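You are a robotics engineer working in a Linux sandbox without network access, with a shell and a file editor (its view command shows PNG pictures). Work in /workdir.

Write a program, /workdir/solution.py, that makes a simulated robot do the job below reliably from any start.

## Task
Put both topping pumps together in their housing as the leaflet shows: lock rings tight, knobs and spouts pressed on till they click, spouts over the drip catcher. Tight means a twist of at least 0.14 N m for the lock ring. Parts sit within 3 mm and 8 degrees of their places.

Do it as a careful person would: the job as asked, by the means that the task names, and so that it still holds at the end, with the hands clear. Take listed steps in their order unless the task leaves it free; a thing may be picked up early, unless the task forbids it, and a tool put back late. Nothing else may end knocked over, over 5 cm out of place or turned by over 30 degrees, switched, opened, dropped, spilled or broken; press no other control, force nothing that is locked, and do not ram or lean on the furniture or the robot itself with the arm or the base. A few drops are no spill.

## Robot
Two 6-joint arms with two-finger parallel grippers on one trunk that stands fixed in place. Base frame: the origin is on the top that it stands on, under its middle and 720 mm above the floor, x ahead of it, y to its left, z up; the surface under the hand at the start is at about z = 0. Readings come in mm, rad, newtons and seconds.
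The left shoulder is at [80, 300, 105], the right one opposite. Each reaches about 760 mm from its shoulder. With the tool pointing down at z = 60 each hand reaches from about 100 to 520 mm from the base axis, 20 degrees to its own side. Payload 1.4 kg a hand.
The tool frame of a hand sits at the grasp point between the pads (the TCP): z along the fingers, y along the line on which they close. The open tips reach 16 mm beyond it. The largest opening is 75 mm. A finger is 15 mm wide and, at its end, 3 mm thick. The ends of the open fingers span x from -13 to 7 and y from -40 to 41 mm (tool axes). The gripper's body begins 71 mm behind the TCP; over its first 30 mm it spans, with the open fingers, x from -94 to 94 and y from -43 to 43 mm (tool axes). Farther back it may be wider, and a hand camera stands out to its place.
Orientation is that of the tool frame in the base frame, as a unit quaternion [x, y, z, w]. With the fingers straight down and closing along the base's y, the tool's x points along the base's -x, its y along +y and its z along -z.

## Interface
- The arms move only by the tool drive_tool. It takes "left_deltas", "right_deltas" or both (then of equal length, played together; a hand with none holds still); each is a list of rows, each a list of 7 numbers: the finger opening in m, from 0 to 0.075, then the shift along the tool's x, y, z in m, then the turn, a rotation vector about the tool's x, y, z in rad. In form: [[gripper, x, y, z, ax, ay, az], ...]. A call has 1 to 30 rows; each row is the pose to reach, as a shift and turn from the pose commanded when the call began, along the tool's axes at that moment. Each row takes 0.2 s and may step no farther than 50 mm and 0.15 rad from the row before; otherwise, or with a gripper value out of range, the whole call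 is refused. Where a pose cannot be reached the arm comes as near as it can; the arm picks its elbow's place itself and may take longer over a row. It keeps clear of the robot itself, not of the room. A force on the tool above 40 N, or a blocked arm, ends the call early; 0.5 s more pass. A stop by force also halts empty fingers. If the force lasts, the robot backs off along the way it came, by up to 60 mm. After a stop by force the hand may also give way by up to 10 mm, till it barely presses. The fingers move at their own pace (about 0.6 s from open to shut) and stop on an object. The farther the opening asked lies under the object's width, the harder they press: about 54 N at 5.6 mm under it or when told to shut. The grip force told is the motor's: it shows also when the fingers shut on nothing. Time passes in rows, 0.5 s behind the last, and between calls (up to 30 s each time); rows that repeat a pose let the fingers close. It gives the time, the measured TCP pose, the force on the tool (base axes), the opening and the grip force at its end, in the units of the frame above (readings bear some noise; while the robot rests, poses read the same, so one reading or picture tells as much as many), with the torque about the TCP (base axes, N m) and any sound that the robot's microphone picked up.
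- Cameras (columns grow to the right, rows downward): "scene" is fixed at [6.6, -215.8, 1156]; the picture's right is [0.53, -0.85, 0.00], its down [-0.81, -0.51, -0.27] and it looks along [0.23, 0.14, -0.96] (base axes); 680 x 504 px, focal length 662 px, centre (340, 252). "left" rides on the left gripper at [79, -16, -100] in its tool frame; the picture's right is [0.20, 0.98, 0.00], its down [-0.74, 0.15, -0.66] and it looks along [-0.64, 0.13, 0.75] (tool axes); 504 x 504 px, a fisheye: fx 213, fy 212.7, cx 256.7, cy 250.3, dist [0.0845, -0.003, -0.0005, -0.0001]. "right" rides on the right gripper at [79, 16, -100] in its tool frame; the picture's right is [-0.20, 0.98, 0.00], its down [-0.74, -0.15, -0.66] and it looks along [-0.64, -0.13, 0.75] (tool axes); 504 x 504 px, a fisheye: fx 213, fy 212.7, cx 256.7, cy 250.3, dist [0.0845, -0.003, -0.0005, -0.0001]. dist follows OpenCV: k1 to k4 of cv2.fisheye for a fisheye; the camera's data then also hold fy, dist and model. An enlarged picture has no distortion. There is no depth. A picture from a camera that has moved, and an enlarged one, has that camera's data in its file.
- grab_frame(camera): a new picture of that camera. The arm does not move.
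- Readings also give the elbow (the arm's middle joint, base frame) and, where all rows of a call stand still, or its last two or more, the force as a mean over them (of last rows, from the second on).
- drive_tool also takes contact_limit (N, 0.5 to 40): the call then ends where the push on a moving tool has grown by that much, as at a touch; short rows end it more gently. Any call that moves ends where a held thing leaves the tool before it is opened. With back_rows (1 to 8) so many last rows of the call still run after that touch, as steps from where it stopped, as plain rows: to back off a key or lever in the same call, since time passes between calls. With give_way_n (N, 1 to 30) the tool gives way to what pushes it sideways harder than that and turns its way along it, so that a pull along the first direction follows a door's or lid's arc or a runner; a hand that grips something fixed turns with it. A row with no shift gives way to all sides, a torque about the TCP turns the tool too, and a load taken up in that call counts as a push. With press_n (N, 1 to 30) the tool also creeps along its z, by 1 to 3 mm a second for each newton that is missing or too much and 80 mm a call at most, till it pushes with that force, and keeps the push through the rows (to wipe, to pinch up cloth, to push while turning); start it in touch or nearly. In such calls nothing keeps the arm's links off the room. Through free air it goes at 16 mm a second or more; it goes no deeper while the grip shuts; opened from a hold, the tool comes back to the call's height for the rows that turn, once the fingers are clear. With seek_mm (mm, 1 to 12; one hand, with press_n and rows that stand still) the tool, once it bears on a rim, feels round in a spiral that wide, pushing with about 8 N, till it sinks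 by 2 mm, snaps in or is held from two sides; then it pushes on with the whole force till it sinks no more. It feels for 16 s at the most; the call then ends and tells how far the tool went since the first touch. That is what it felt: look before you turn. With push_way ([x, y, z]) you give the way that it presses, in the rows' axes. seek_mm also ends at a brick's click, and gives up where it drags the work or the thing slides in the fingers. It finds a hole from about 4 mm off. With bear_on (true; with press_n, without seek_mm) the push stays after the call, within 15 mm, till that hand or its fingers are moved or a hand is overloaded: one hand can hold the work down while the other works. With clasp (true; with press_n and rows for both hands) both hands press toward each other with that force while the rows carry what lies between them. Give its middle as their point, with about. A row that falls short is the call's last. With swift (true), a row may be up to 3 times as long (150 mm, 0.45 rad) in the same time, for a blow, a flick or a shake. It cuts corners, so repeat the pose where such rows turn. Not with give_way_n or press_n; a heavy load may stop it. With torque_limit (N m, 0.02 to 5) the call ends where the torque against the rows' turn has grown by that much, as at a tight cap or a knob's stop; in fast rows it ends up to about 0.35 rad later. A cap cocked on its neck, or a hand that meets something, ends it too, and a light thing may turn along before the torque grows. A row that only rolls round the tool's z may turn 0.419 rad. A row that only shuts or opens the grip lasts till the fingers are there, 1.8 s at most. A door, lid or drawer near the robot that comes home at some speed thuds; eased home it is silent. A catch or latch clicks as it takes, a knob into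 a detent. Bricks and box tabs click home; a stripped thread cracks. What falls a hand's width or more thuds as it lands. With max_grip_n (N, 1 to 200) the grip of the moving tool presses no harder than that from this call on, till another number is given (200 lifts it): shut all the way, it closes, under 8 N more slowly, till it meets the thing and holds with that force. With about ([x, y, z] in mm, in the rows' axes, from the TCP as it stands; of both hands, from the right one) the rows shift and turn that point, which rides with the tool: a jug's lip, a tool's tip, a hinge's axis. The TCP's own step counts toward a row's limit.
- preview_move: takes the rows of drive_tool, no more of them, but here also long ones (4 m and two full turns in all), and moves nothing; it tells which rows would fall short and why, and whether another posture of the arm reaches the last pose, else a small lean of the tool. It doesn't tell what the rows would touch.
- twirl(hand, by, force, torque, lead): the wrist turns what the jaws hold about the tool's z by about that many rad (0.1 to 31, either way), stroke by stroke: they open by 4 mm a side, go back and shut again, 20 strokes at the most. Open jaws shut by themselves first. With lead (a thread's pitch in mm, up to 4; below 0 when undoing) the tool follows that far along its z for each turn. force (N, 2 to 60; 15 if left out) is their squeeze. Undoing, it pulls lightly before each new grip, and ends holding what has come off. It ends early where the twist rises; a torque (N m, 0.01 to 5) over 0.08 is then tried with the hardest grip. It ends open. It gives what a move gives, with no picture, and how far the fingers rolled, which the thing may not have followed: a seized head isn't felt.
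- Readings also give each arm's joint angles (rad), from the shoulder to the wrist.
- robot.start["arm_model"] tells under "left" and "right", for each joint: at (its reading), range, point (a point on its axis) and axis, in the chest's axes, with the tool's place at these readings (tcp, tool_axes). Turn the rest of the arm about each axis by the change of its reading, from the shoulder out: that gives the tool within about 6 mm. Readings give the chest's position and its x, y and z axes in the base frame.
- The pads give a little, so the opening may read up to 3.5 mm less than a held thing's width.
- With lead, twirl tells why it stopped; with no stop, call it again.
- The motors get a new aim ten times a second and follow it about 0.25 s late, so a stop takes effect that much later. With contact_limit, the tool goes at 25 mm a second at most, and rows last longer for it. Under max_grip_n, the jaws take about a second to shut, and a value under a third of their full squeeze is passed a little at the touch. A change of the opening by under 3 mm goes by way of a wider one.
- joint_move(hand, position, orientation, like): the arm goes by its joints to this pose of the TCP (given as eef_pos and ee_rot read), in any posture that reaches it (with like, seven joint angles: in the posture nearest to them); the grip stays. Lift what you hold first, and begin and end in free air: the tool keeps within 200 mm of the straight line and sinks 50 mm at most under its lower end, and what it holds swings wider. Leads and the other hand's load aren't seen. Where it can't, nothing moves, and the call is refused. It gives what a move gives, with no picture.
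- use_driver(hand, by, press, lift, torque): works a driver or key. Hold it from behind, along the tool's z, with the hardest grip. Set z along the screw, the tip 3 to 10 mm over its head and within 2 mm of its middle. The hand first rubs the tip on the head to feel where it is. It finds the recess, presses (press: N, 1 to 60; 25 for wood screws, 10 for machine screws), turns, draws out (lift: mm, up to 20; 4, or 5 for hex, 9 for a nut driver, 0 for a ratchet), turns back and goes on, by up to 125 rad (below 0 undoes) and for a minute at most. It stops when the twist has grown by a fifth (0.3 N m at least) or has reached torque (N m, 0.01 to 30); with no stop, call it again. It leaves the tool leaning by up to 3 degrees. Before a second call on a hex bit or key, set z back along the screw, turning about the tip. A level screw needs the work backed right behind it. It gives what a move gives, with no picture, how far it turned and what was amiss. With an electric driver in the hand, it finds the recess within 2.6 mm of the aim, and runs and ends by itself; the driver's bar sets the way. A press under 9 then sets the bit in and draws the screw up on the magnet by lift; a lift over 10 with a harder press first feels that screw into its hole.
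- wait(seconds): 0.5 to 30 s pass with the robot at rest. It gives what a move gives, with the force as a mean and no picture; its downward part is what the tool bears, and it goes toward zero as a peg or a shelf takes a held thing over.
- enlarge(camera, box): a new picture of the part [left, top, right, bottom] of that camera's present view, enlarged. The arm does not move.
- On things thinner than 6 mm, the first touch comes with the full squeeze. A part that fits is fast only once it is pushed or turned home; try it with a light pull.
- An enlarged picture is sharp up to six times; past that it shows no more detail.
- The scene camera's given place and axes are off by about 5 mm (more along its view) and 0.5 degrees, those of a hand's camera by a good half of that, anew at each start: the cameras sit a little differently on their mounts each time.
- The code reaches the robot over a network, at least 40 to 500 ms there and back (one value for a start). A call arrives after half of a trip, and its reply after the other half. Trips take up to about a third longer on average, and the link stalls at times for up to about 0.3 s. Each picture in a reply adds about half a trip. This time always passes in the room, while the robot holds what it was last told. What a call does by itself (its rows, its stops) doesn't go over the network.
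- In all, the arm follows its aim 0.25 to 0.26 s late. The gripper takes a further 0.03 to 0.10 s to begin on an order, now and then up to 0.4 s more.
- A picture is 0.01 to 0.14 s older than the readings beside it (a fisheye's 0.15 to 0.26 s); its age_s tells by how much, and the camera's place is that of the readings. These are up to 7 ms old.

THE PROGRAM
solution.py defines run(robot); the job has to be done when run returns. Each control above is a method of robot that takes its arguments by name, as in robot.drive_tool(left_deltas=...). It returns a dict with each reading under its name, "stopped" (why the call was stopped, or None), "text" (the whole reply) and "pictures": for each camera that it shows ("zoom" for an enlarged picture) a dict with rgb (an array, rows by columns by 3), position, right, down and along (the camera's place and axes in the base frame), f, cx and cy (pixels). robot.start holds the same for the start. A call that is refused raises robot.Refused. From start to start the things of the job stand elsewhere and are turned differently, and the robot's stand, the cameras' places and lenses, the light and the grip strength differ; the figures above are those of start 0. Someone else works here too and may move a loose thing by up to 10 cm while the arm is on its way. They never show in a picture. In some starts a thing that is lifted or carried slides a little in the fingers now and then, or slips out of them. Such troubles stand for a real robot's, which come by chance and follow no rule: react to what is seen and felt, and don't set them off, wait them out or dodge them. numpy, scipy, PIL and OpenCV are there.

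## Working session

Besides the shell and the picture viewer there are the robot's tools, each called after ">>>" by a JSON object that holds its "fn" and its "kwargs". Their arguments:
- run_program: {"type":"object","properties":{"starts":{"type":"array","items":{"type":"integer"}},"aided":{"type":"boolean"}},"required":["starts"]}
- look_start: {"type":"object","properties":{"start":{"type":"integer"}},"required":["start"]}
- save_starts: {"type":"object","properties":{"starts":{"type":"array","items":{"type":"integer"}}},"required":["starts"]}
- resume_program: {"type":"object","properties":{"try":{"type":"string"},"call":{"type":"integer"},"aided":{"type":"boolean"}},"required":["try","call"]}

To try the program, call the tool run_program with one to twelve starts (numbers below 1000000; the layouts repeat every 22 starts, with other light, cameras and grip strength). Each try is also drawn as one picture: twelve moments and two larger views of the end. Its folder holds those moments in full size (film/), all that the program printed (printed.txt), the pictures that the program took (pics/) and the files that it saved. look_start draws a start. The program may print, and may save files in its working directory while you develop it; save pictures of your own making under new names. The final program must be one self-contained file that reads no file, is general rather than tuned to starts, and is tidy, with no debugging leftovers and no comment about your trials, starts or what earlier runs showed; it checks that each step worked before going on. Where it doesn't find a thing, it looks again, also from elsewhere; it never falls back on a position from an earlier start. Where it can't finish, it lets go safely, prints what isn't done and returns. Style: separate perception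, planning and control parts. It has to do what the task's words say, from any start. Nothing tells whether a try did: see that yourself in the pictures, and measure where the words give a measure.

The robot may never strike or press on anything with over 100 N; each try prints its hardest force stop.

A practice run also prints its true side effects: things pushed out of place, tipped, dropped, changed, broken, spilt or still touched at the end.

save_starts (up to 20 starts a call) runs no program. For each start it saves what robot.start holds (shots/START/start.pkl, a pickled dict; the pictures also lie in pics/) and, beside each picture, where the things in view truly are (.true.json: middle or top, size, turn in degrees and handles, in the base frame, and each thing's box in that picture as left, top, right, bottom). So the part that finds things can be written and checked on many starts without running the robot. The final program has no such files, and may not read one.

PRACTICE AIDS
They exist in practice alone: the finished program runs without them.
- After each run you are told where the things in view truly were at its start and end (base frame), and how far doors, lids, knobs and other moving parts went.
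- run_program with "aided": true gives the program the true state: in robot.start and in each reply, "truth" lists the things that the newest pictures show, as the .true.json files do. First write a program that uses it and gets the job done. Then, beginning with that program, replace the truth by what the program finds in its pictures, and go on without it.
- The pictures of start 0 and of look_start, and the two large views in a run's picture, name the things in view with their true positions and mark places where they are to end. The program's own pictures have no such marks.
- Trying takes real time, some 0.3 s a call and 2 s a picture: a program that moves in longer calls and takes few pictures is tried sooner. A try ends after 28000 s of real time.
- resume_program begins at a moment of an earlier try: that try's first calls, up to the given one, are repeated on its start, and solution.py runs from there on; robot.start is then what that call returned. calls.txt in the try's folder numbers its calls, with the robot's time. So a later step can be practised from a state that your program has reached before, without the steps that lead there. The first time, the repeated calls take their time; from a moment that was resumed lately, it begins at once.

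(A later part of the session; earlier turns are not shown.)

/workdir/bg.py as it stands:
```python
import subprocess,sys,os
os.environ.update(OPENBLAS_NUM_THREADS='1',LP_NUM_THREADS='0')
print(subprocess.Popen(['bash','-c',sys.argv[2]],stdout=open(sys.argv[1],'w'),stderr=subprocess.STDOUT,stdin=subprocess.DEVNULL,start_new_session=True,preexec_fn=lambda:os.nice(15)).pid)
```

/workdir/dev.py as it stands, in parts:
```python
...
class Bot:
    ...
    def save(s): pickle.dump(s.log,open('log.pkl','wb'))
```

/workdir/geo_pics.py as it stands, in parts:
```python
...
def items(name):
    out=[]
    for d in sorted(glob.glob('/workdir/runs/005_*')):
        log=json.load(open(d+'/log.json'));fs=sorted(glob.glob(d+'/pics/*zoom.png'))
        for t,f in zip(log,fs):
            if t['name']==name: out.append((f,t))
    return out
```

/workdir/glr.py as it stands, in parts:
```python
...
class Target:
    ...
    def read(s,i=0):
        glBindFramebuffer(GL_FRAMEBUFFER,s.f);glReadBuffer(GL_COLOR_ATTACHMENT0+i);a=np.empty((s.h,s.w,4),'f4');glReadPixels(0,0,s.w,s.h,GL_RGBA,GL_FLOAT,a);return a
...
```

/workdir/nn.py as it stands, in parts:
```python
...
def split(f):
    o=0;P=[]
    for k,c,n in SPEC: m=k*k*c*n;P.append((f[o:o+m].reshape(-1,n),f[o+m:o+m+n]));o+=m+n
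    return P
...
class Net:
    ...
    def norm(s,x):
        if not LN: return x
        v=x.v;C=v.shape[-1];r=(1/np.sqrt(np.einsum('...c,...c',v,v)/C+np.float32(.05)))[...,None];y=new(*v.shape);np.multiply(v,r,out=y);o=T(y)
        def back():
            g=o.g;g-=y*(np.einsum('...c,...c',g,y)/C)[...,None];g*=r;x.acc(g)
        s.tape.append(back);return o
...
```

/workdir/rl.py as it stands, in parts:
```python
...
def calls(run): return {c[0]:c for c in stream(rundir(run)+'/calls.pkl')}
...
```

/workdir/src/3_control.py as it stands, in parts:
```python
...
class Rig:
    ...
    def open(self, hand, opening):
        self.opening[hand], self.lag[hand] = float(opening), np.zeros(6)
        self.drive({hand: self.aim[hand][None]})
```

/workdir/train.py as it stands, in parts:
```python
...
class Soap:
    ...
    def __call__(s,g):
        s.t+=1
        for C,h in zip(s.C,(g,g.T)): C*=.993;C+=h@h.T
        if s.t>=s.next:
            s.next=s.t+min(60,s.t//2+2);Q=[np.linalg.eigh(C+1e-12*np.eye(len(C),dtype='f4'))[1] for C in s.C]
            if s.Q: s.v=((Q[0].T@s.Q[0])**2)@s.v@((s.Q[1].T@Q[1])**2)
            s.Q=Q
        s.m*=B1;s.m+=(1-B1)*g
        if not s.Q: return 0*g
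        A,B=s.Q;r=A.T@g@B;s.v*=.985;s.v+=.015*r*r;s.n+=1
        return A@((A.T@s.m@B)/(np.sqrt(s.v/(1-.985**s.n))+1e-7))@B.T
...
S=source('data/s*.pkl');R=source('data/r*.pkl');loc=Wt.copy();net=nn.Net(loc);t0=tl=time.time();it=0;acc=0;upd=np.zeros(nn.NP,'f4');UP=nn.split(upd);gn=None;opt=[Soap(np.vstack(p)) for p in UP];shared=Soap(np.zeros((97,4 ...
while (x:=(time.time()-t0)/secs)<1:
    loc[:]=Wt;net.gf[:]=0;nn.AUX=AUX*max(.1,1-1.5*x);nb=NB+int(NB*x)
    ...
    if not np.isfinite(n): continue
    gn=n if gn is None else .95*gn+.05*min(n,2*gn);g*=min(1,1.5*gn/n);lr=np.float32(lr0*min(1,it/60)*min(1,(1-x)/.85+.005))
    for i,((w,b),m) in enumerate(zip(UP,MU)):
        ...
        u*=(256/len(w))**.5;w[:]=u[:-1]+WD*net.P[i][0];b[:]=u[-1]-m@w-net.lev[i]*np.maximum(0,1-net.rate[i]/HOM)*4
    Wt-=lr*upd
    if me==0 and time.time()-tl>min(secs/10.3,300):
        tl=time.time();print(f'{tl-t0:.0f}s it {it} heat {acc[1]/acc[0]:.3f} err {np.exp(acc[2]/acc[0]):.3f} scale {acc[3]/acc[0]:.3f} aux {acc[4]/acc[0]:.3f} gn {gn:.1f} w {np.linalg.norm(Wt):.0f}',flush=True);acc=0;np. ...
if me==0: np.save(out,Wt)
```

```bash
cd /workdir; awk '$1>=36' runs/012_start6/log.txt | cut -c1-250 | head -40; python3 rl.py 012:6 $(grep -A1 "look" runs/012_start6/log.txt | grep seen | awk '{print $1}' | head -6) -n -s=1
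```

```text
  37   46.2 survey [ 0.8  2.3  0.   0.   0.  -6.6] left board @[339.  21.  22.] 0; right board @[ 336. -470.   22.] 0; housing [0.5 0.2 0. ] 0/0; leaflet @[ 585. -205.  138.] 0; jar [ 0.2  2.4 -0.2] 0/0; jar [ 1.9 -3.  -0.6] 0/0; body [ 0.6  1.2 -0. 
  37   46.2 make_move jar _
  37   46.2  plan <jar right from [414.  74.  58.] to [ 335. -277.   11.] w58.0 g[ 0.  0. 86.] gz[ 0.   0.9 -0.5] tilt 60/60> 0.2s
  37   46.2  post_watcher right _ [ 335.  -276.7   92.6]
  37   46.2   travel left [ 1.5  0.   1.   1.4 -0.  -0. ]
  38   63.1    . l 17  [ 80.9 610.7 336.4] F [ 0.3 -0.1 -1.1] T [0.01, 0.01, -0.02] w 75.2  
  38   63.1  take <jar right from [414.  74.  58.] to [ 335. -277.   11.] w58.0 g[ 0.  0. 86.] gz[ 0.   0.9 -0.5] tilt 60/60>
  38   63.1   travel right [1.1 0.4 1.6 0.5 0.9 0.8]
  39   68.7    . r 24  [365.4  79.1 134.4] F [-1.3 -2.1 -0.4] T [0.03, 0.0, -0.01] w 68.9  
  39   68.7   look right
  40   68.7   seen ['r1'] jar [ 1.9 -3.1 -0.6] 0/0; ball [ 0.7 -3.4  0.2] 0/0; spring [-1.   3.8  0.1] 0/0; spring [ 0.8 -3.2  0.2] 0/0; plunger [-2.7  3.2  1.7] 0/0; ring [-0.6  3.5 -0.3] 0/0; spout [-3.2  2.2  2.3] 95/90
  40   68.7   inspect [414.4  73.9  57.8]
  40   68.7    travel left [-0.2  0.4  1.1  1.3  0.3 -1.2]
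  41   73.7     . l 19  [458.6 129.6 209.5] F [-0.2  0.   0.8] T [0.03, -0.03, 0.01] w 75.2  
  41   73.7    look left [414.4  73.9  57.8]
  44   73.7    seen ['s3', 'r1', 'l5'] jar [ 1.9 -3.1 -0.6] 0/0; ball [ 0.7 -3.4  0.2] 0/0; spring [-1.1  3.9  0.1] 0/0; spring [ 0.8 -3.3  0.2] 0/0; plunger [-2.7  3.2  1.6] 0/0; ring [-0.6  3.6 -0.3] 0/0; spout [-3.3  2.1  2.3] 95/90
  44   73.7   search jar [414.4  73.9  57.8]
  44   73.7    inspect [414.4  73.9  57.8]
  44   73.7     travel left [ 0.   0.6  1.4  1.2  0.6 -1.7]
  45   77.9      . l 10  [473.5 183.2  86.6] F [-0.6  0.8 -0.7] T [0.0, -0.02, -0.02] w 75.2  
  45   77.9     look left [414.4  73.9  57.8]
  48   77.9     seen ['s3', 'r2', 'l7'] jar [ 2.1 -2.7 -0.6] 0/0; ball [ 0.8 -3.   0.2] 0/0; spring [-1.2  4.4  0.1] 0/0; spring [ 0.9 -2.9  0.2] 0/0; plunger [-2.8  3.6  1.4] 0/0; ring [-0.7  3.9 -0.3] 0/0; spout [-3.5  2.5  2.2] 95/90
  48   77.9   SETBACK the jar wasn't seen where it had been
  48   77.9 recover
  48   77.9 make_move jar _
  48   77.9  plan <jar right from [413.  74.  59.] to [ 335. -277.   11.] w58.0 g[ 0.  0. 86.] gz[ 0.   0.9 -0.5] tilt 60/60> 0.1s
  48   77.9  post_watcher right _ [ 335.1 -277.    92.6]
  48   77.9   travel left [ 1.5  0.   1.   1.4 -0.  -0. ]
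  49   84.2    . l 19  [ 83.3 613.  337.2] F [0.  0.3 0. ] T [0.02, 0.03, 0.04] w 75.2  
  49   84.2  take <jar right from [413.  74.  59.] to [ 335. -277.   11.] w58.0 g[ 0.  0. 86.] gz[ 0.   0.9 -0.5] tilt 60/60>
  49   84.2   travel right [1.1 0.4 1.6 0.5 0.9 0.8]
  50   85.5    . r 3  [361.7  78.2 125.8] F [-1.1 -2.7 -1.2] T [-0.06, 0.01, -0.03] w 68.9  
  50   85.5   look right
  51   85.5   seen ['r1'] jar [ 2.  -3.3 -0.6] 0/0; ball [ 0.7 -3.5  0.2] 0/0; spring [-1.   4.   0.2] 0/0; spring [ 0.8 -3.4  0.2] 0/0; plunger [-2.5  3.2  1.4] 0/0; ring [-0.3  3.2 -0.3] 0/0; spout [-3.1  2.   2.2] 95/90; jar [-0.6  3.   0.3] 0/0
  51   85.5   inspect [413.1  74.4  58.3]
  51   85.5    travel left [ 0.   0.1  1.6  1.2  0.5 -1.6]
  52   90.2     . l 17  [420.4 206.8 191.4] F [-0.3 -0.1  0.1] T [0.01, -0.02, -0.02] w 75.2  
  52   90.2    look left [413.1  74.4  58.3]
  55   90.2    seen ['s1', 'r0', 'l10'] jar [ 2.  -3.3 -0.6] 0/0; ball [ 0.7 -3.6  0.2] 0/0; spring [-1.   4.   0.1] 0/0; spring [ 0.8 -3.5  0.2] 0/0; plunger [-2.5  3.3  1.3] 0/0; ring [-0.6  3.  -0.2] 0/0; spout [-3.1  2.   2.2] 95/90
  55   90.2   SETBACK the jar wasn't seen where it had been
```

View /tmp/m.png

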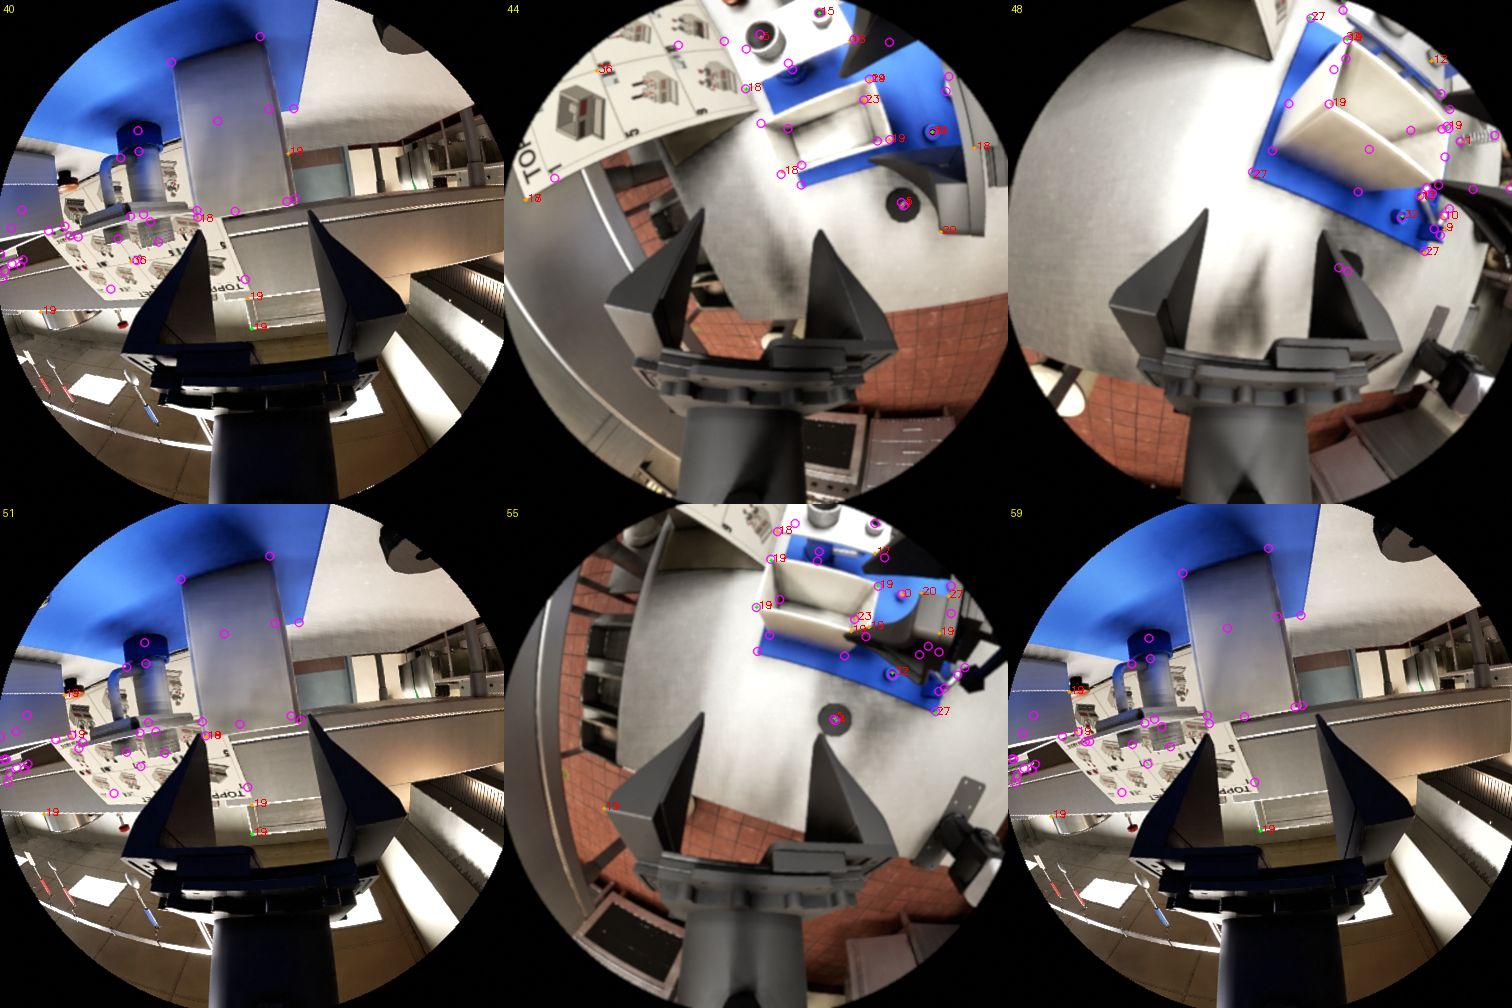

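View /tmp/m.png

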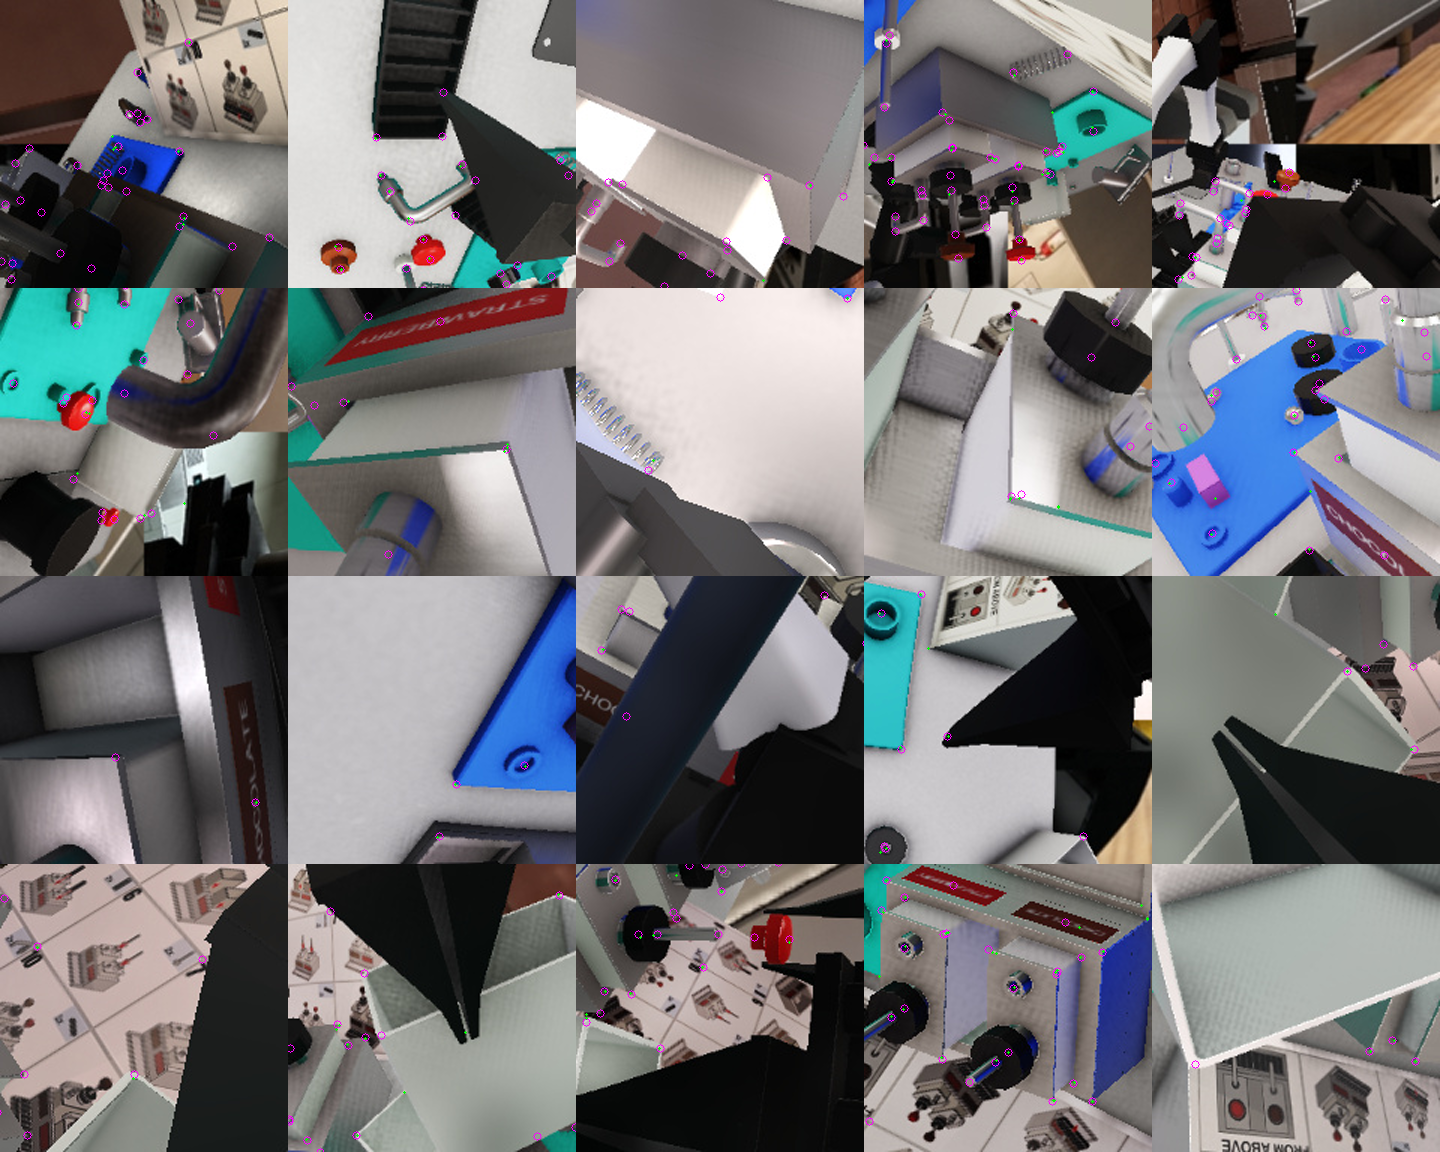

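```bash
cd /workdir; kill -- -3341; cp w2.npy w3_start.npy; python3 - <<'E'
s=open('train.py').read()
s=s.replace("    Wt-=lr*upd\n","    Wt-=lr*upd\n    if me==0: ema+=max(.003,4/(it+4))*(Wt-ema)\n    if it%50==1: REAL,LRX=map(float,open('ctl.txt').read().split())\n")
s=s.replace("while (x:=","ema=Wt.copy();LRX=1\nwhile (x:=").replace("lr0*min(1,it/60)","LRX*lr0*min(1,it/60)").replace("acc=0;np.save(out,Wt)","acc=0;np.save(out,Wt);np.save('ema.npy',ema)").replace("min(60,s.t//2+2)","min(100,s.t//2+2)")
open('train.py','w').write(s)
E
echo "0 1" > ctl.txt; OPENBLAS_NUM_THREADS=1 WO=1.3 WS=.6 NB=6 python3 bg.py train3.log 'python3 train.py w3.npy 25000 0.0015 2 w3_start.npy'; sed -n 56,260p synth.py | cut -c1-420; cat kps.py | cut -c1-300
```

```text
4241
BG=np.load('/workdir/assets/bg.npy')
MESH={k:[glr.Mesh(models.build(k),MATS)] for k in 'housing jar catcher body spout plunger ring red brown spring ball leaflet finger palm'.split()}
KPV={}
for k in('blue','teal'):
    MESH[k]=[]
    for i in range(8):
        p=dict(models.PAR['board'])
        for a in 'ch ah bh hh sh'.split(): p[a]=8+(p[a]-8)*U(.8,1.25)
        for a,b in(('cr','ci'),('ar','ai'),('hr','hi'),('sr','si'),('rw','nw'),('rh','nz'),('br','rd')): s=U(.93,1.07);p[a]*=s;p[b]*=s
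        m=glr.Mesh(models.build(k,p),MATS);MESH[k].append(m);zs=[7.5]*4+[p[a] for a in 'ch ah bh hh sh'.split()]+[p['rh']-2];KPV[m]=[(n,(q[0],q[1],z),r) for (n,q,r),z in zip(KP[k],zs)]
def mk(parts): return glr.Mesh([(m[0],m[1],mat) for m,mat in parts],MATS)
cylx=lambda r,a,b,c=(0,0,0):xf(rev([(r,a),(r,b)],n=20),pose(rot(1,np.pi/2),c));cyly=lambda r,a,b,c=(0,0,0):xf(rev([(r,a),(r,b)],n=20),pose(rot(0,-np.pi/2),c))
CAM={'left':pose(np.array([[.2,.98,0],[-.74,.15,-.66],[-.64,.13,.75]]).T,(79,-16,-100)),'right':pose(np.array([[-.2,.98,0],[-.74,-.15,-.66],[-.64,-.13,.75]]).T,(79,16,-100))}
for a,C in CAM.items():
    C[:3,:3]=Rot.from_matrix(C[:3,:3]).as_matrix();MESH['cam'+a]=[mk([(xf(box(-11,11,-11,11,-23,-1),C),'robot'),(tube([(-15,0,-120),(C@[0,0,-14,1])[:3]],7,4,(0,1,1)),'robot')])]
MESH['l4']=[mk([(cylx(29,-100,-32,(0,0,74)),'robot'),(box(-70,20,-35,-25,-25,80),'robot'),(cyly(29,-30,30),'robot')])]
MESH['l3']=[mk([(loft([rr(-60-w,-60+w,-w,w,z,8) for z,w in[(45,32),(90,24),(170,22),(220,30)]],1,1),'armwhite'),(box(-92,0,22,45,-25,50),'robot'),(box(-92,0,-45,-22,-25,50),'robot')])]
MESH['l2']=[mk([(loft([rr(-w,w,-w,w,z,8) for z,w in[(50,32),(90,25),(170,25),(215,32)]],1,1),'armwhite'),(cyly(32,-30,30,(0,0,264)),'robot'),(box(-32,32,-32,32,215,260),'robot'),(box(-32,32,-32,32,0,50),'robot'),(cyly(33,-45,45),'robot')])]
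MESH['base']=[mk([(rev([(42,3),(38,12),(36,55),(44,58),(44,75)],n=12),'robot'),(loft([rr(-35,35,-100,100,z,6) for z in(0,2)],1,1),'plate')]+[(rev([(3.3,2),(3.3,2.1)],(x,y,0),12),'table') for x in(-20,20) for y in(-90,-50,50,90)])]
MESH['mast']=[mk([(rev([(52,0),(52,30),(48,32)]),'steel'),(loft([rr(-37,37,-37,37,z,10) for z in(30,50)],1,1),'mast'),(rev([(33,50),(33,70)]),'mast'),(box(-24,24,-24,24,70,100),'robot'),(tube([(0,0,90),(-120,0,700)],19,16,(0,1,0)),'mast')])]
MESH['table']=[mk([(loft([rr(-140,660,-600,600,z,10) for z in(-30,0)],1,1),'table')])]
MESH['junk']=[mk([((box(0,U(5,50),0,U(5,50),0,U(3,40)) if ch(.5) else rev([(r,0),(r*U(.5,1),U(3,50))])),str(rng.choice(['junk','junk','robot','armwhite','mast'])))]) for r in U(3,28,24)]
def rz(a): return pose(rot(2,a))
def tr(x,y,z): return pose(p=(x,y,z))
def jit(p,a): return pose(Rot.from_rotvec(Nn(0,a,3)).as_matrix(),Nn(0,p,3))
spin=lambda:rz(U(0,7))
RAD=dict(ball=10,spring=16,plunger=16,ring=25,red=19,brown=19,spout=36,body=52,jar=55,catcher=75)
def lying(k):
    if ch(.06): return Rot.random(random_state=rng).as_matrix()
    if k=='spout' and ch(.85): return rot(1,rng.choice([-1,1])*np.radians(92))@jit(0,.05 if ch(.6) else .3)[:3,:3]
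    if k in('spring','plunger','body','jar') and ch(.1 if k=='jar' else .3): return rot(0,np.radians(96 if k=='plunger' else 90 if k!='body' else U(55,95)))@rot(2,U(0,7) if k!='jar' else np.pi/2)
    if k in('red','brown','ring') and ch(.25): return rot(0,np.pi if ch(.7) else 1.05)
    return rot(0,U(.05,.3))@rot(2,U(0,7)) if ch(.2) else np.eye(3)
DOWN=pose(np.diag([-1.,1,-1]))
def grasp(k):
    "tool in the part's frame, and the opening"
    t=pose(rot(1,Nn(0,.25) if ch(.35) else U(-1.6,1.6) if ch(.5) else U(-1,1)));fl=rz(np.pi*rng.integers(2))
    if k=='spout':
        if ch(.5): return tr(0,-U(0,45),48)@fl@DOWN@t,11
        if ch(.5): return tr(0,0,U(15,35))@spin()@DOWN@pose(rot(1,rng.choice([-1,1])*U(.5,1.7))),13
        return tr(0,-U(12,45),48)@pose(rot(1,U(-1.7,1.7)))@fl@DOWN@pose(rot(1,Nn(0,.4))),11
    if k=='jar' and ch(.3): return fl@tr(28,U(-30,30),U(88,100))@rz(np.pi*rng.integers(2))@DOWN@t,2
    p,w,s=dict(ball=((0,0,U(8,17)),15,1),spring=((0,0,U(35,68)),23,1),plunger=((0,0,U(45,82)),9,1),ring=((0,0,U(9,20)),45,1),red=((0,0,U(17,28)),35,1),brown=((0,0,U(17,28)),35,1),
      body=((0,0,U(104,116)),33,1) if ch(.6) else((0,U(-40,10),U(88,97)),61,0),jar=((0,U(-30,30),U(85,102)),57,0),catcher=((U(-30,30),0,U(14,24)),51,0))[k]
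    return tr(*p)@(spin() if s else fl@rz(np.pi/2*(k=='catcher')))@DOWN@t@tr(Nn(0,1.5),0,-U(0,8)),w
def scene():
    O=[];hands=[]
    def add(k,T): O.append((k,MESH[k][rng.integers(len(MESH[k]))],T));return len(O)-1
    hy=U(-230,190);H=tr(U(180,390),hy,0)@(rz(-np.pi/2+Nn(0,.1)) if ch(.6) else spin());add('table',tr(0,hy,0));add('housing',H);add('leaflet',tr(U(540,600),hy,0)@rz(-np.pi/2+Nn(0,.06)));add('mast',tr(0,0,0))
    boards=[]
    for k,s in(('blue',1),('teal',-1)): T=tr(U(290,340),hy+s*U(235,260),0)@rz(-np.pi/2+Nn(0,.06));add(k,T);boards.append(T)
    used=[(H@[x,y,0,1])[:2].tolist()+[58] for x in(-55,0,55) for y in(-55,0,55)]+[[0,0,55],[60,300,55],[60,-300,55]]+[[570,hy+y,90] for y in(-130,0,130)];todo=[]
    st=rng.integers(0,10)
    for s,kn in((-1,'brown'),(1,'red')):
        n=max(0,st-rng.integers(2));J=H@tr(s*52,32.4,10.6)@jit(.3,.004);B=J@tr(0,16,12)@jit(.3,.004);pz=U(76,100);rn=U(99,112) if ch(.5) else 100.5
        seq=[('jar',J),('body',B),('ball',B@tr(0,0,6)),('spring',B@tr(0,0,pz-70)@spin()),('plunger',B@tr(0,0,pz)@jit(0,.02*(n==5))),('ring',B@tr(0,0,rn)@spin()),(kn,B@tr(0,0,pz+U(70,78))),('spout',B@tr(0,-54.3,91.4+U(0,5)*ch(.3))@rz(Nn(0,.1)))]
        for k,T in seq[:n]: add(k,T)
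        if n<8: todo.append(seq[n])
    T=H@tr(0,-67.5,6.2)
    if st>=8 and ch(.5): add('catcher',T)
    elif st>=7: todo.append(('catcher',T))
    loose=[]
    for k in rng.permutation(['catcher']*2+['jar']*2+['body']*3+['spout']*5+['ball','spring','plunger']*4+['ring']*3+['red','brown']*2):
        k=str(k);m=MESH[k][0];R=rot(2,U(0,7))@lying(k);r=RAD[k] if R[2,2]>.9 or k not in('spring','plunger') else 34
        for t in range(12):
            p=np.array([U(-40,620),hy+U(-560,560)]);u=np.array(used)
            if (np.linalg.norm(u[:,:2]-p,axis=1)>u[:,2]+r-3).all():
                used.append([*p,r]);z=8*any((abs((inv(b)@[*p,0,1])[:2])<(110+r*.3,140+r*.3)).all() for b in boards)-(m.tri.reshape(-1,3)@R[2]).min();loose.append(add(k,pose(R,[*(p-(R@m.c)[:2]),z])));break
    for i in range(rng.integers(5)): add('junk',tr(U(-100,620),hy+U(-560,560),0)@spin())
    for j,a in enumerate(rng.permutation(['left','right'])):
        a=str(a);add('base',tr(60,kin.BASE[a][1],0));held=None
        for t in range(30):
            mode=rng.random()
            if j==0 and todo and mode<.8:
                k,T=todo[rng.integers(len(todo))];up=U(0,1)*dict(jar=130,body=140,ball=60,spring=100,plunger=70).get(k,50);T=T@tr(0,0,up+dict(ball=100,spring=45).get(k,0))@jit(.3+up*.06,.03);G,w=grasp(k);G=T@G;held=(k,T)
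            elif mode<.4:
                k=str(rng.choice(list(RAD)));T=tr(U(100,450),hy+rng.choice([-1,1])*U(200,500),U(20,180))@spin()@pose(lying(k))@jit(0,.2);G,w=grasp(k);G=T@G;held=(k,T)
            else:
                k,m,T=O[rng.choice(loose)];held=None;w=U(min(RAD[k]*2+8,70),75);G=pose(p=(T@[*m.c,1])[:3])@spin()@DOWN@jit(0,.35)@tr(Nn(0,6),Nn(0,4),-LU(8,200)-m.rad*.6)
            if (G@CAM[a])[2,3]>30 and G[2,2]<.15 and all(np.linalg.norm(G[:3,3]-h[1][:3,3])>170 for h in hands): break
        hi=add(*held) if held else None;w+=U(-1,1);add('palm',G);ci=add('cam'+a,G);add('finger',G@tr(0,w/2,0));add('finger',G@np.diag([1.,-1,1,1])@tr(0,w/2,0))
        with np.errstate(all='ignore'): q=kin.ik(a,G)
        if np.isfinite(q).all() and abs(q[3])<2:
            F=kin.frames(a,q);add('l4',F[3]);add('l3',F[2]);add('l2',F[1])
        else:
            T=G@tr(-44,0,-166)@spin()@pose(rot(0,Nn(0,.4)))@tr(0,0,-74);add('l4',T);add('l3',T@pose(rot(1,-U(0,1.5)))@tr(60,0,-245))
        hands.append((a,G,hi,ci));P=np.array([[0,w/2,5,1],[0,-w/2,5,1],[-40,30,-40,1],[-40,-30,-40,1],[79,0,-100,1],[40,0,-50,1],[-44,0,-90,1]])@G.T
        for i in loose:
            k,m,T=O[i];V=m.tri[:,0]@T[:3,:3].T+T[:3,3]
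            if ((P[:,:3]>V.min(0))&(P[:,:3]<V.max(0))).all(1).any(): O[i]=(k,m,tr(0,0,-3000)@T)
    kp=[(i,CLS.index(n),*(T@[*p,1])[:3],r) for i,(k,m,T) in enumerate(O) if T[2,3]>-500 for n,p,r in KPV.get(m,KP.get(k,[]))]
    return O,hands,np.array(kp),boards,H
def look(boards,H):
    col=lambda c,s=.12:np.array(c)*np.exp(Nn(0,s,3))*LU(.8,1.25);g=lambda v:col([v]*3,.015);steel=g(.62);tb=g(LU(.25,.55));blue=col((.02,.11,.62));teal=col((.01,.38,.34),.08);ro=U(.25,.48)
    T=dict(steel=(steel,U(.8,1),ro,U(0,.35)),wire=(g(.7),U(.8,1),U(.2,.4),0),chrome=(g(.65),1,U(.02,.16),0),white=(col((.8,.79,.74),.02),0,U(.3,.6),0),black=(g(LU(.008,.03)),0,U(.35,.6),0),ringblack=(g(LU(.008,.035)),0,U(.3,.55),0),
      red=(col((.62,.015,.015)),0,U(.2,.4),0),brown=(col((.2,.045,.012),.08),0,U(.2,.4),0),blue=(blue,0,U(.45,.8),0),teal=(teal,0,U(.45,.8),0),leaflet=(col((.66,.65,.6),.03),0,.8,0),robot=(g(LU(.006,.04)),0,U(.35,.7),0),
      redlabel=(col((.5,.02,.025)),0,.6,0),brownlabel=(col((.11,.035,.015)),0,.6,0),seam=(steel*LU(.3,2),U(.3,1),ro,0),table=(tb,U(0,.7),U(.4,.7),U(0,.35)),armwhite=(g(.8),0,.4,0),plate=(g(LU(.03,.2)),0,.5,0),mast=(col((.05,.06,.1)),0,.4,0),junk=(col([.25]*3,.8).clip(0,.9),0,.5,0))
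    glUseProgram(PG);glUniform4fv(loc(PG,'A'),20,np.float32([[*T[m][0],T[m][1]] for m in MATS]));glUniform2fv(loc(PG,'B'),20,np.float32([T[m][2:] for m in MATS]))
    G=np.empty((128,128,3),'f4');G[:]=tb*U(.5,1.3)
    for b,c in zip(boards,(blue,teal)): cv2.fillConvexPoly(G,np.int32((np.c_[rr(-110,110,-140,140,0),np.ones(4)]@b.T)[:,:2]*.08+64),(c*U(.8,1.5)).tolist())
    for i in range(14): cv2.circle(G,tuple(rng.integers(20,120,2).tolist()),int(U(1,6)),g(LU(.02,.9)).tolist(),-1)
    tex(4,G*np.float32(U(.55,1.3)));amb=col([1,1,1],.04)*LU(.35,1)
    S=cv2.resize(backdrop(192),(128,128)).astype('f4')/255;S=S*S*U(.3,1.6);y,x=np.mgrid[-1:1:128j,-1:1:128j];w=np.clip((U(.45,.8)-np.hypot(x,y))*8,U(0,.6),1)[...,None];S=(S*(1-w)+w*col((1,.93,.85),.05)*LU(.12,.8)).astype('f4')
    for i in range(rng.integers(3,11)): cv2.ellipse(S,tuple(Nn(64,24,2).astype(int).tolist()),(int(U(2,8)),int(U(1,4))),U(0,180),0,360,(col((1,.95,.88),.06)*LU(2,22)).tolist(),-1)
    tex(3,(S*amb).astype('f4'));glUseProgram(PQ);D=Nn(0,.55,(3,3))+[0,0,1];D/=np.linalg.norm(D,axis=1)[:,None]
    glUniform3fv(loc(PQ,'LD'),3,D.astype('f4'));glUniform3fv(loc(PQ,'LC'),3,np.float32([col((1,.97,.92),.05)*LU(.03,.7) for i in range(3)]));glUniform3f(loc(PQ,'amb'),*amb);glUniform4f(loc(PQ,'probe'),*(H[:2,3]+Nn(0,80,2)),U(100,300),U(.5,1) if ch(.75) else U(0,.5))
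def backdrop(n):
    b=[np.rot90(BG[i],rng.integers(4)) for i in rng.integers(len(BG),size=4)]
    return cv2.resize(np.ascontiguousarray(b[0]) if ch(.3) else np.vstack([np.hstack(b[:2]),np.hstack(b[2:])]),(n,n))
SZ=192;TG={n:(glr.Target(n,n,3),glr.Target(n,n)) for n in(192,256)};EV=glGenVertexArrays(1)
def aim(o,p):
    z=(p-o)/np.linalg.norm(p-o);x=np.cross(z,Nn(size=3));x/=np.linalg.norm(x);return pose(np.c_[x,np.cross(z,x),z],o)
WK=dict(ball=2.5,spring=1.2,plunger=1.2,ring=1,red=.8,brown=.8,spout=.6,body=.5,jar=.3,catcher=.4,housing=.6,teal=.12,blue=.12,leaflet=.25,finger=.5)
def view(O,hands,kp,H):
    w=np.array([WK[O[int(i)][0]] for i in kp[:,0]])*np.where((np.linalg.norm(kp[:,2:4]-H[:2,3],axis=1)<130)&(kp[:,4]>100),3,1);skip=-1
    if ch(.36):
        a,G,hi,skip=hands[rng.integers(2)];C=G@CAM[a]@jit(2,.01);o=C[:3,3];X=(kp[:,2:5]-o)@C[:3,:3];d=np.linalg.norm(X,axis=1);w=w*(X[:,2]>.55*d)*(X[:,1]<.35*d)/d**3*np.where(kp[:,0]==hi,3,1)+1e-15
        p=kp[rng.choice(len(kp),p=w/w.sum()),2:5];d=np.linalg.norm(p-o);f=U(200,270) if ch(.6) else max(210,d/LU(.33,1))
    else:
        p=kp[rng.choice(len(kp),p=w/w.sum()),2:5]
        if ch(.55): d=LU(160,600);el=np.arcsin(U(.15,1));f=U(200,270) if ch(.6) else max(210,d/LU(.4,1.2))
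        else: d=U(850,2000);el=np.arcsin(U(.5,1));f=d/LU(.4,2.2)
        az=U(0,7);o=p+d*np.array([np.cos(az)*np.cos(el),np.sin(az)*np.cos(el),np.sin(el)])
    C=aim(o,p);return aim(o,p+C[:3,:2]@U(-60,60,2)*d/f),f,skip
GY,GX=np.mgrid[:SZ,:SZ].astype('f4')-(SZ-1)/2
def render(O,kp,C,f,skip):
    fish=f<400;n=256 if fish or ch(.4) else 192;r=SZ/2/f;k=2*r/(1-r*r/2) if fish else 2*r;fp=n/k;A,B=TG[n];Ci=inv(C)
    A.use();glUseProgram(PG);glUniformMatrix4fv(loc(PG,'VP'),1,True,(glr.proj(fp,n/2,n/2,n,n)@Ci).astype('f4'))
    c=np.array([T[:3,:3]@m.c+T[:3,3] for _,m,T in O])@Ci[:3,:3].T+Ci[:3,3]
    for i in np.argsort(c[:,2]+1e4*(np.arange(len(O))==0)):
        _,m,T=O[i]
        if i==skip or (abs(c[i,:2]).max()-c[i,2]*k/2)/np.hypot(1,k/2)>m.rad: continue
        glUniformMatrix4fv(loc(PG,'M'),1,True,T.astype('f4'));glUniform1f(loc(PG,'id'),i+1);m.draw()
    B.use();glUseProgram(PQ)
    for i in range(3): glActiveTexture(GL_TEXTURE0+i);glBindTexture(GL_TEXTURE_2D,A.tex[i])
    glUniformMatrix4fv(loc(PQ,'C'),1,True,C.astype('f4'));glUniform2f(loc(PQ,'k'),k,U(0,7));glUniform4f(loc(PQ,'ao'),LU(18,110),U(.25,1.1),6.28,rng.choice([1,1,2]));glBindVertexArray(EV);glDrawArrays(GL_TRIANGLES,0,3)
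    im=B.read();ids=A.read(0)[...,3];g=A.read(1);D=np.ascontiguousarray(g[...,3]);L=[]
    X=kp[:,2:5]@Ci[:3,:3].T+Ci[:3,3];d=np.linalg.norm(X,axis=1);up=fp*X[:,:2]/X[:,2:]+(n-1)/2;uo=(2*f*X[:,:2]/(d+X[:,2])[:,None] if fish else f*X[:,:2]/X[:,2:])+(SZ-1)/2
    for j in np.nonzero((X[:,2]>25)&(abs(uo-(SZ-1)/2)<SZ/2+3).all(1))[0]:
        rho=kp[j,5];s=X[j,2]/fp;a,b=np.clip(up[j]-rho/s*1.2,0,n).astype(int),np.clip(up[j]+rho/s*1.2+2,0,n).astype(int);y,x=np.nonzero(ids[a[1]:b[1],a[0]:b[0]]==kp[j,0]+1);y+=a[1];x+=a[0];z=D[y,x]
        v=(((x-(n-1)/2)*z/fp-X[j,0])**2+((y-(n-1)/2)*z/fp-X[j,1])**2+(z-X[j,2])**2<rho*rho).sum()*s*s/(np.pi*rho*rho);sc=(d[j]+X[j,2])/2/f if fish else X[j,2]/f
        if v>.025 and sc<5: L.append((kp[j,1],*uo[j],sc,v>.09 and sc<2.8))
    if not any(l[4] for l in L) and ch(.9): return
    ao=cv2.bilateralFilter(np.ascontiguousarray(im[...,3]),5,.35,3) if ch(.5) else cv2.GaussianBlur(np.ascontiguousarray(im[...,3]),(0,0),U(.8,2))
    ao=ao*np.exp(cv2.resize(Nn(0,U(0,.22),(rng.integers(2,7),)*2).astype('f4'),(n,n),interpolation=cv2.INTER_CUBIC))
    if ch(.6):
        e=np.zeros((n,n),'f4');N=g[...,:3];e[1:,1:]=(np.einsum('ijk,ijk->ij',N[1:,1:],N[:-1,:-1])<.6)&(ids[1:,1:]==ids[:-1,:-1]);ao*=np.exp(e*(rng.random((n,n),'f4')<U(.2,.8))*np.float32(U(-.7,.7)))
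    im=cv2.cvtColor(im,cv2.COLOR_RGBA2RGB)*cv2.merge([ao]*3);fg=ids>0
    if fg.mean()<.05: return
    im*=np.float32(LU(.45,1.7)/(.35**.35*(im[::4,::4][fg[::4,::4]].mean()+.03)**.65)*.42)
    im=cv2.max(im,1e-5);im=im*(2.51*im+.03)/(im*(2.43*im+.59)+.14) if ch(.6) else im*1.25/(1+.3*im)
    im=cv2.convertScaleAbs(cv2.pow(im,1/U(1.25,2.1)),alpha=255)
    if not fg.all(): im=np.where(fg[...,None],im,backdrop(n))
    if fish: s=fp/f/(1-(GX*GX+GY*GY)/(4*f*f));im=cv2.remap(im,(GX*s+(n-1)/2).astype('f4'),(GY*s+(n-1)/2).astype('f4'),cv2.INTER_LINEAR,borderMode=cv2.BORDER_REPLICATE)
    elif n!=SZ: im=cv2.resize(im,(SZ,SZ),interpolation=cv2.INTER_AREA)
    return im,np.float32(L).reshape(-1,5)
def stream():
    while 1:
        O,hands,kp,boards,H=scene()
        for i in range(12):
            if i%4==0: look(boards,H)
            r=render(O,kp,*view(O,hands,kp,H))
            if r: yield r
def draw(im,L,s=2):
    im=cv2.resize(im,None,fx=s,fy=s,interpolation=cv2.INTER_CUBIC)
    for c,u,v,sc,ok in L: p=(int((u+.5)*s),int((v+.5)*s));cv2.circle(im,p,2,(255,0,255) if ok else(255,255,0),-1);cv2.putText(im,str(int(c)),p,0,.35,(0,255,0))
    return im
if __name__=='__main__':
    n=int(sys.argv[2]);S=stream();t=time.time()
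    if n<100:
        from mont import mont
        R=[next(S) for i in range(n*3)];print((time.time()-t)/n/3);mont([draw(*r,1.5) for r in R[::3]],'/tmp/m.png',6)
    else:
        for b in range(n//1000):
            R=[next(S) for i in range(1000)];pickle.dump([(cv2.imencode('.jpg',im[...,::-1],[cv2.IMWRITE_JPEG_QUALITY,95,cv2.IMWRITE_JPEG_SAMPLING_FACTOR,cv2.IMWRITE_JPEG_SAMPLING_FACTOR_444])[1].tobytes(),L) for im,L in R],open(f'/workdir/data/s{sys.argv[1]}_{b}.pkl','wb'));print(b,time.time()-t,flush=True)
import numpy as np
def quad(n,x,y0,y1,z,r): return [(n,(s*x,y,z),r) for s in(-1,1) for y in dict.fromkeys((y0,y1))]
def leaf(u,v): return ((u/1024-.5)*420,96.5-193*v/820,265*(1-v/820))
BOARD=quad('board corner',109,-139,139,7.5,6)+[('cup',(-48,91,30),27),('ball seat',(-88,-112,12),10),('spring peg',(-34,-112,24),10),('plunger seat',(26,-112,13),20),('spout seat',(88,-48,20),12),('spout rest',(88,-110,43),14)]
KP=dict(ball=[('ball',(0,0,8),9)],spring=[('spring end',(0,0,1),14),('spring end',(0,0,69),14)],
 plunger=[('rod tip',(0,0,84),7),('piston',(0,0,11.8),17)],ring=[('ring top',(0,0,17.6),28),('ring foot',(0,0,0),28)],
 brown=[('brown cap',(0,0,26),22),('knob foot',(0,0,0),29)],red=[('red cap',(0,0,26),22),('knob foot',(0,0,0),29)],
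 spout=[('stub',(0,0,0),9),('collar',(0,0,17.6),12),('first bend',(0,0,48.3),14),('second bend',(0,-62.1,48.3),14),('nozzle',(0,-62.1,29.2),9)],
 body=[('neck',(0,0,114),19),('socket',(0,-54.3,102),12),('barrel foot',(0,0,0),20)]+quad('lid front',31,-73.1,-73.1,90.5,6)+quad('lid back',31,41,41,90.5,6),
 jar=quad('jar rim',27.3,-53.3,53.3,100,6)+quad('jar foot',27.5,-53.7,53.7,.5,5),catcher=quad('catcher corner',88.3,-24.3,24.3,19,6),
 housing=quad('outer corner',100,-33.7,99,82,6)+quad('inner corner',82.2,-24,88.9,82,6)+quad('tray corner',100,-99,-99,10.7,6)+[('brown label',(-51.9,-34,57.1),20),('red label',(51.9,-34,57.1),20)],
 teal=BOARD,blue=[(n,(-p[0],p[1],p[2]),r) for n,p,r in BOARD],
 leaflet=[('step 1',leaf(21,87),15),('step 4',leaf(1003,87),15),('step 7',leaf(517,326),15),('step 10',leaf(270,568),15),('plan view',leaf(764,561),15)],
 finger=[('fingertip',(0,1.2,16),7)])
CLS=list(dict.fromkeys(n for k in KP.values() for n,p,r in k));K=len(CLS)
```

```bash
cd /workdir; cat > moved.py <<'E'
"changes in the truth of a run"
from rl import *
for run in sys.argv[1:]:
    K=[]
    for n,c in calls(run).items():
        T=c[3].get('truth') or []
        for t in T:
            same=[k for k in K if k['name']==t['name']];key=lambda t:(t['centre'],t['tilt'])
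            if any(key(k)==key(t) for k in same): continue
            same=[k for k in same if not any(key(u)==key(k) for u in T)];k=min(same,key=lambda k:np.linalg.norm(np.subtract(k['centre'],t['centre'])),default=None)
            full=len([k for k in K if k['name']==t['name']])>=(1 if any(w in t['name'] for w in('housing','catcher','board')) else 2)
            if k and(full or np.linalg.norm(np.subtract(k['centre'],t['centre']))<30): print(n,t['name'],np.int32(k['centre']),'->',np.int32(t['centre']),'yaw',t['yaw'],'tilt',t['tilt']);K.remove(k)
            K.append(t)
E
python3 moved.py 012:6 012:3; python3 - <<'E'
from rl import *
for run in ('012:6','012:3','012:9','012:10'):
  T={t['name']:t for c in calls(run).values() for t in c[3].get('truth') or []}
  print([(k,t['centre'],t['yaw'],t['size']) for k,t in T.items() if 'pump' not in k and t['size'][0]>190])
print([(n,c[1][:3],len(c[3].get('truth') or [])) for n,c in calls(run).items()][30:50])
E
```

```text
65 pump body [413 -28  65] -> [410 -27  65] yaw -91.0 tilt 4
[]
[]
[]
[]
[(30, 'gra', 16), (31, 'gra', 16), (32, 'dri', 16), (33, 'gra', 16), (34, 'gra', 16), (35, 'dri', 16), (36, 'gra', 16), (37, 'gra', 16), (38, 'dri', 16), (39, 'dri', 16), (40, 'gra', 16), (41, 'dri', 16), (42, 'enl', 16), (43, 'enl', 16), (44, 'gra', 16), (45, 'dri', 16), (46, 'gra', 16), (47, 'dri', 16), (48, 'enl', 16), (49, 'enl', 16)]
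```

```bash
cd /workdir; awk '$1>=59' runs/012_start6/log.txt | cut -c1-150 | grep -v "^ *\(File\|\^\|~\|return\|raise\|else\|self\)" | head -24; python3 rl.py 012:6 61 62 63 -s=1
```

```text
  59   99.5   seen ['r0'] jar [ 2.  -3.3 -0.6] 0/0; ball [ 0.7 -3.6  0.2] 0/0; spring [-1.   4.   0.1] 0/0; spring [ 0.8 -3.5  0.2] 0/0; plunger [-2.5
  59   99.5   inspect [413.4  74.3  58.2]
  59   99.5    travel left [-0.1  0.6  1.2  1.4  0.6 -1.5]
  60  104.5     . l 19  [451.  133.2 146.8] F [-0.3 -0.2  0.1] T [0.09, 0.01, -0.04] w 75.2  
  60  104.5    look left [413.4  74.3  58.2]
  63  104.5    seen ['s2', 'r1', 'l18'] jar [ 2.  -3.4 -0.6] 0/0; ball [ 0.7 -3.6  0.2] 0/0; spring [-1.1  4.   0.1] 0/0; spring [ 0.8 -3.5  0.2] 0/0;
  63  104.5   SETBACK the jar wasn't seen where it had been
  63  104.5 recover
Traceback (most recent call last):
sol.Setback: the jar couldn't be put in its place
  63  104.5 finish
  63  104.5  travel left [ 1.5  0.   1.   1.4 -0.  -0. ]
  64  110.9   . l 19  [ 86.8 610.8 336.9] F [0.5 2.  3. ] T [-0.08, 0.01, -0.01] w 75.2  
  64  110.9  travel right [-1.5  0.   1.   1.4  0.   0. ]
  65  117.3   . r 28  [  84.1 -612.4  338.5] F [-0.1  0.5 -0.6] T [0.04, 0.02, -0.02] w 68.9  
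  65  117.3  travel left [ 1.5  0.   1.   1.4 -0.  -0. ]
  66  118.6   . l 3  [ 81.8 611.8 338. ] F [0.  0.7 1.3] T [-0.01, 0.03, 0.01] w 75.2  
  66  118.6  travel right [-1.5  0.   1.   1.4  0.   0. ]
  67  120.0   . r 3  [  83.4 -612.6  338.4] F [ 0.5  1.2 -0.6] T [0.01, 0.0, -0.04] w 68.9  
  67  120.0 END cpu 21.310433395 0
```

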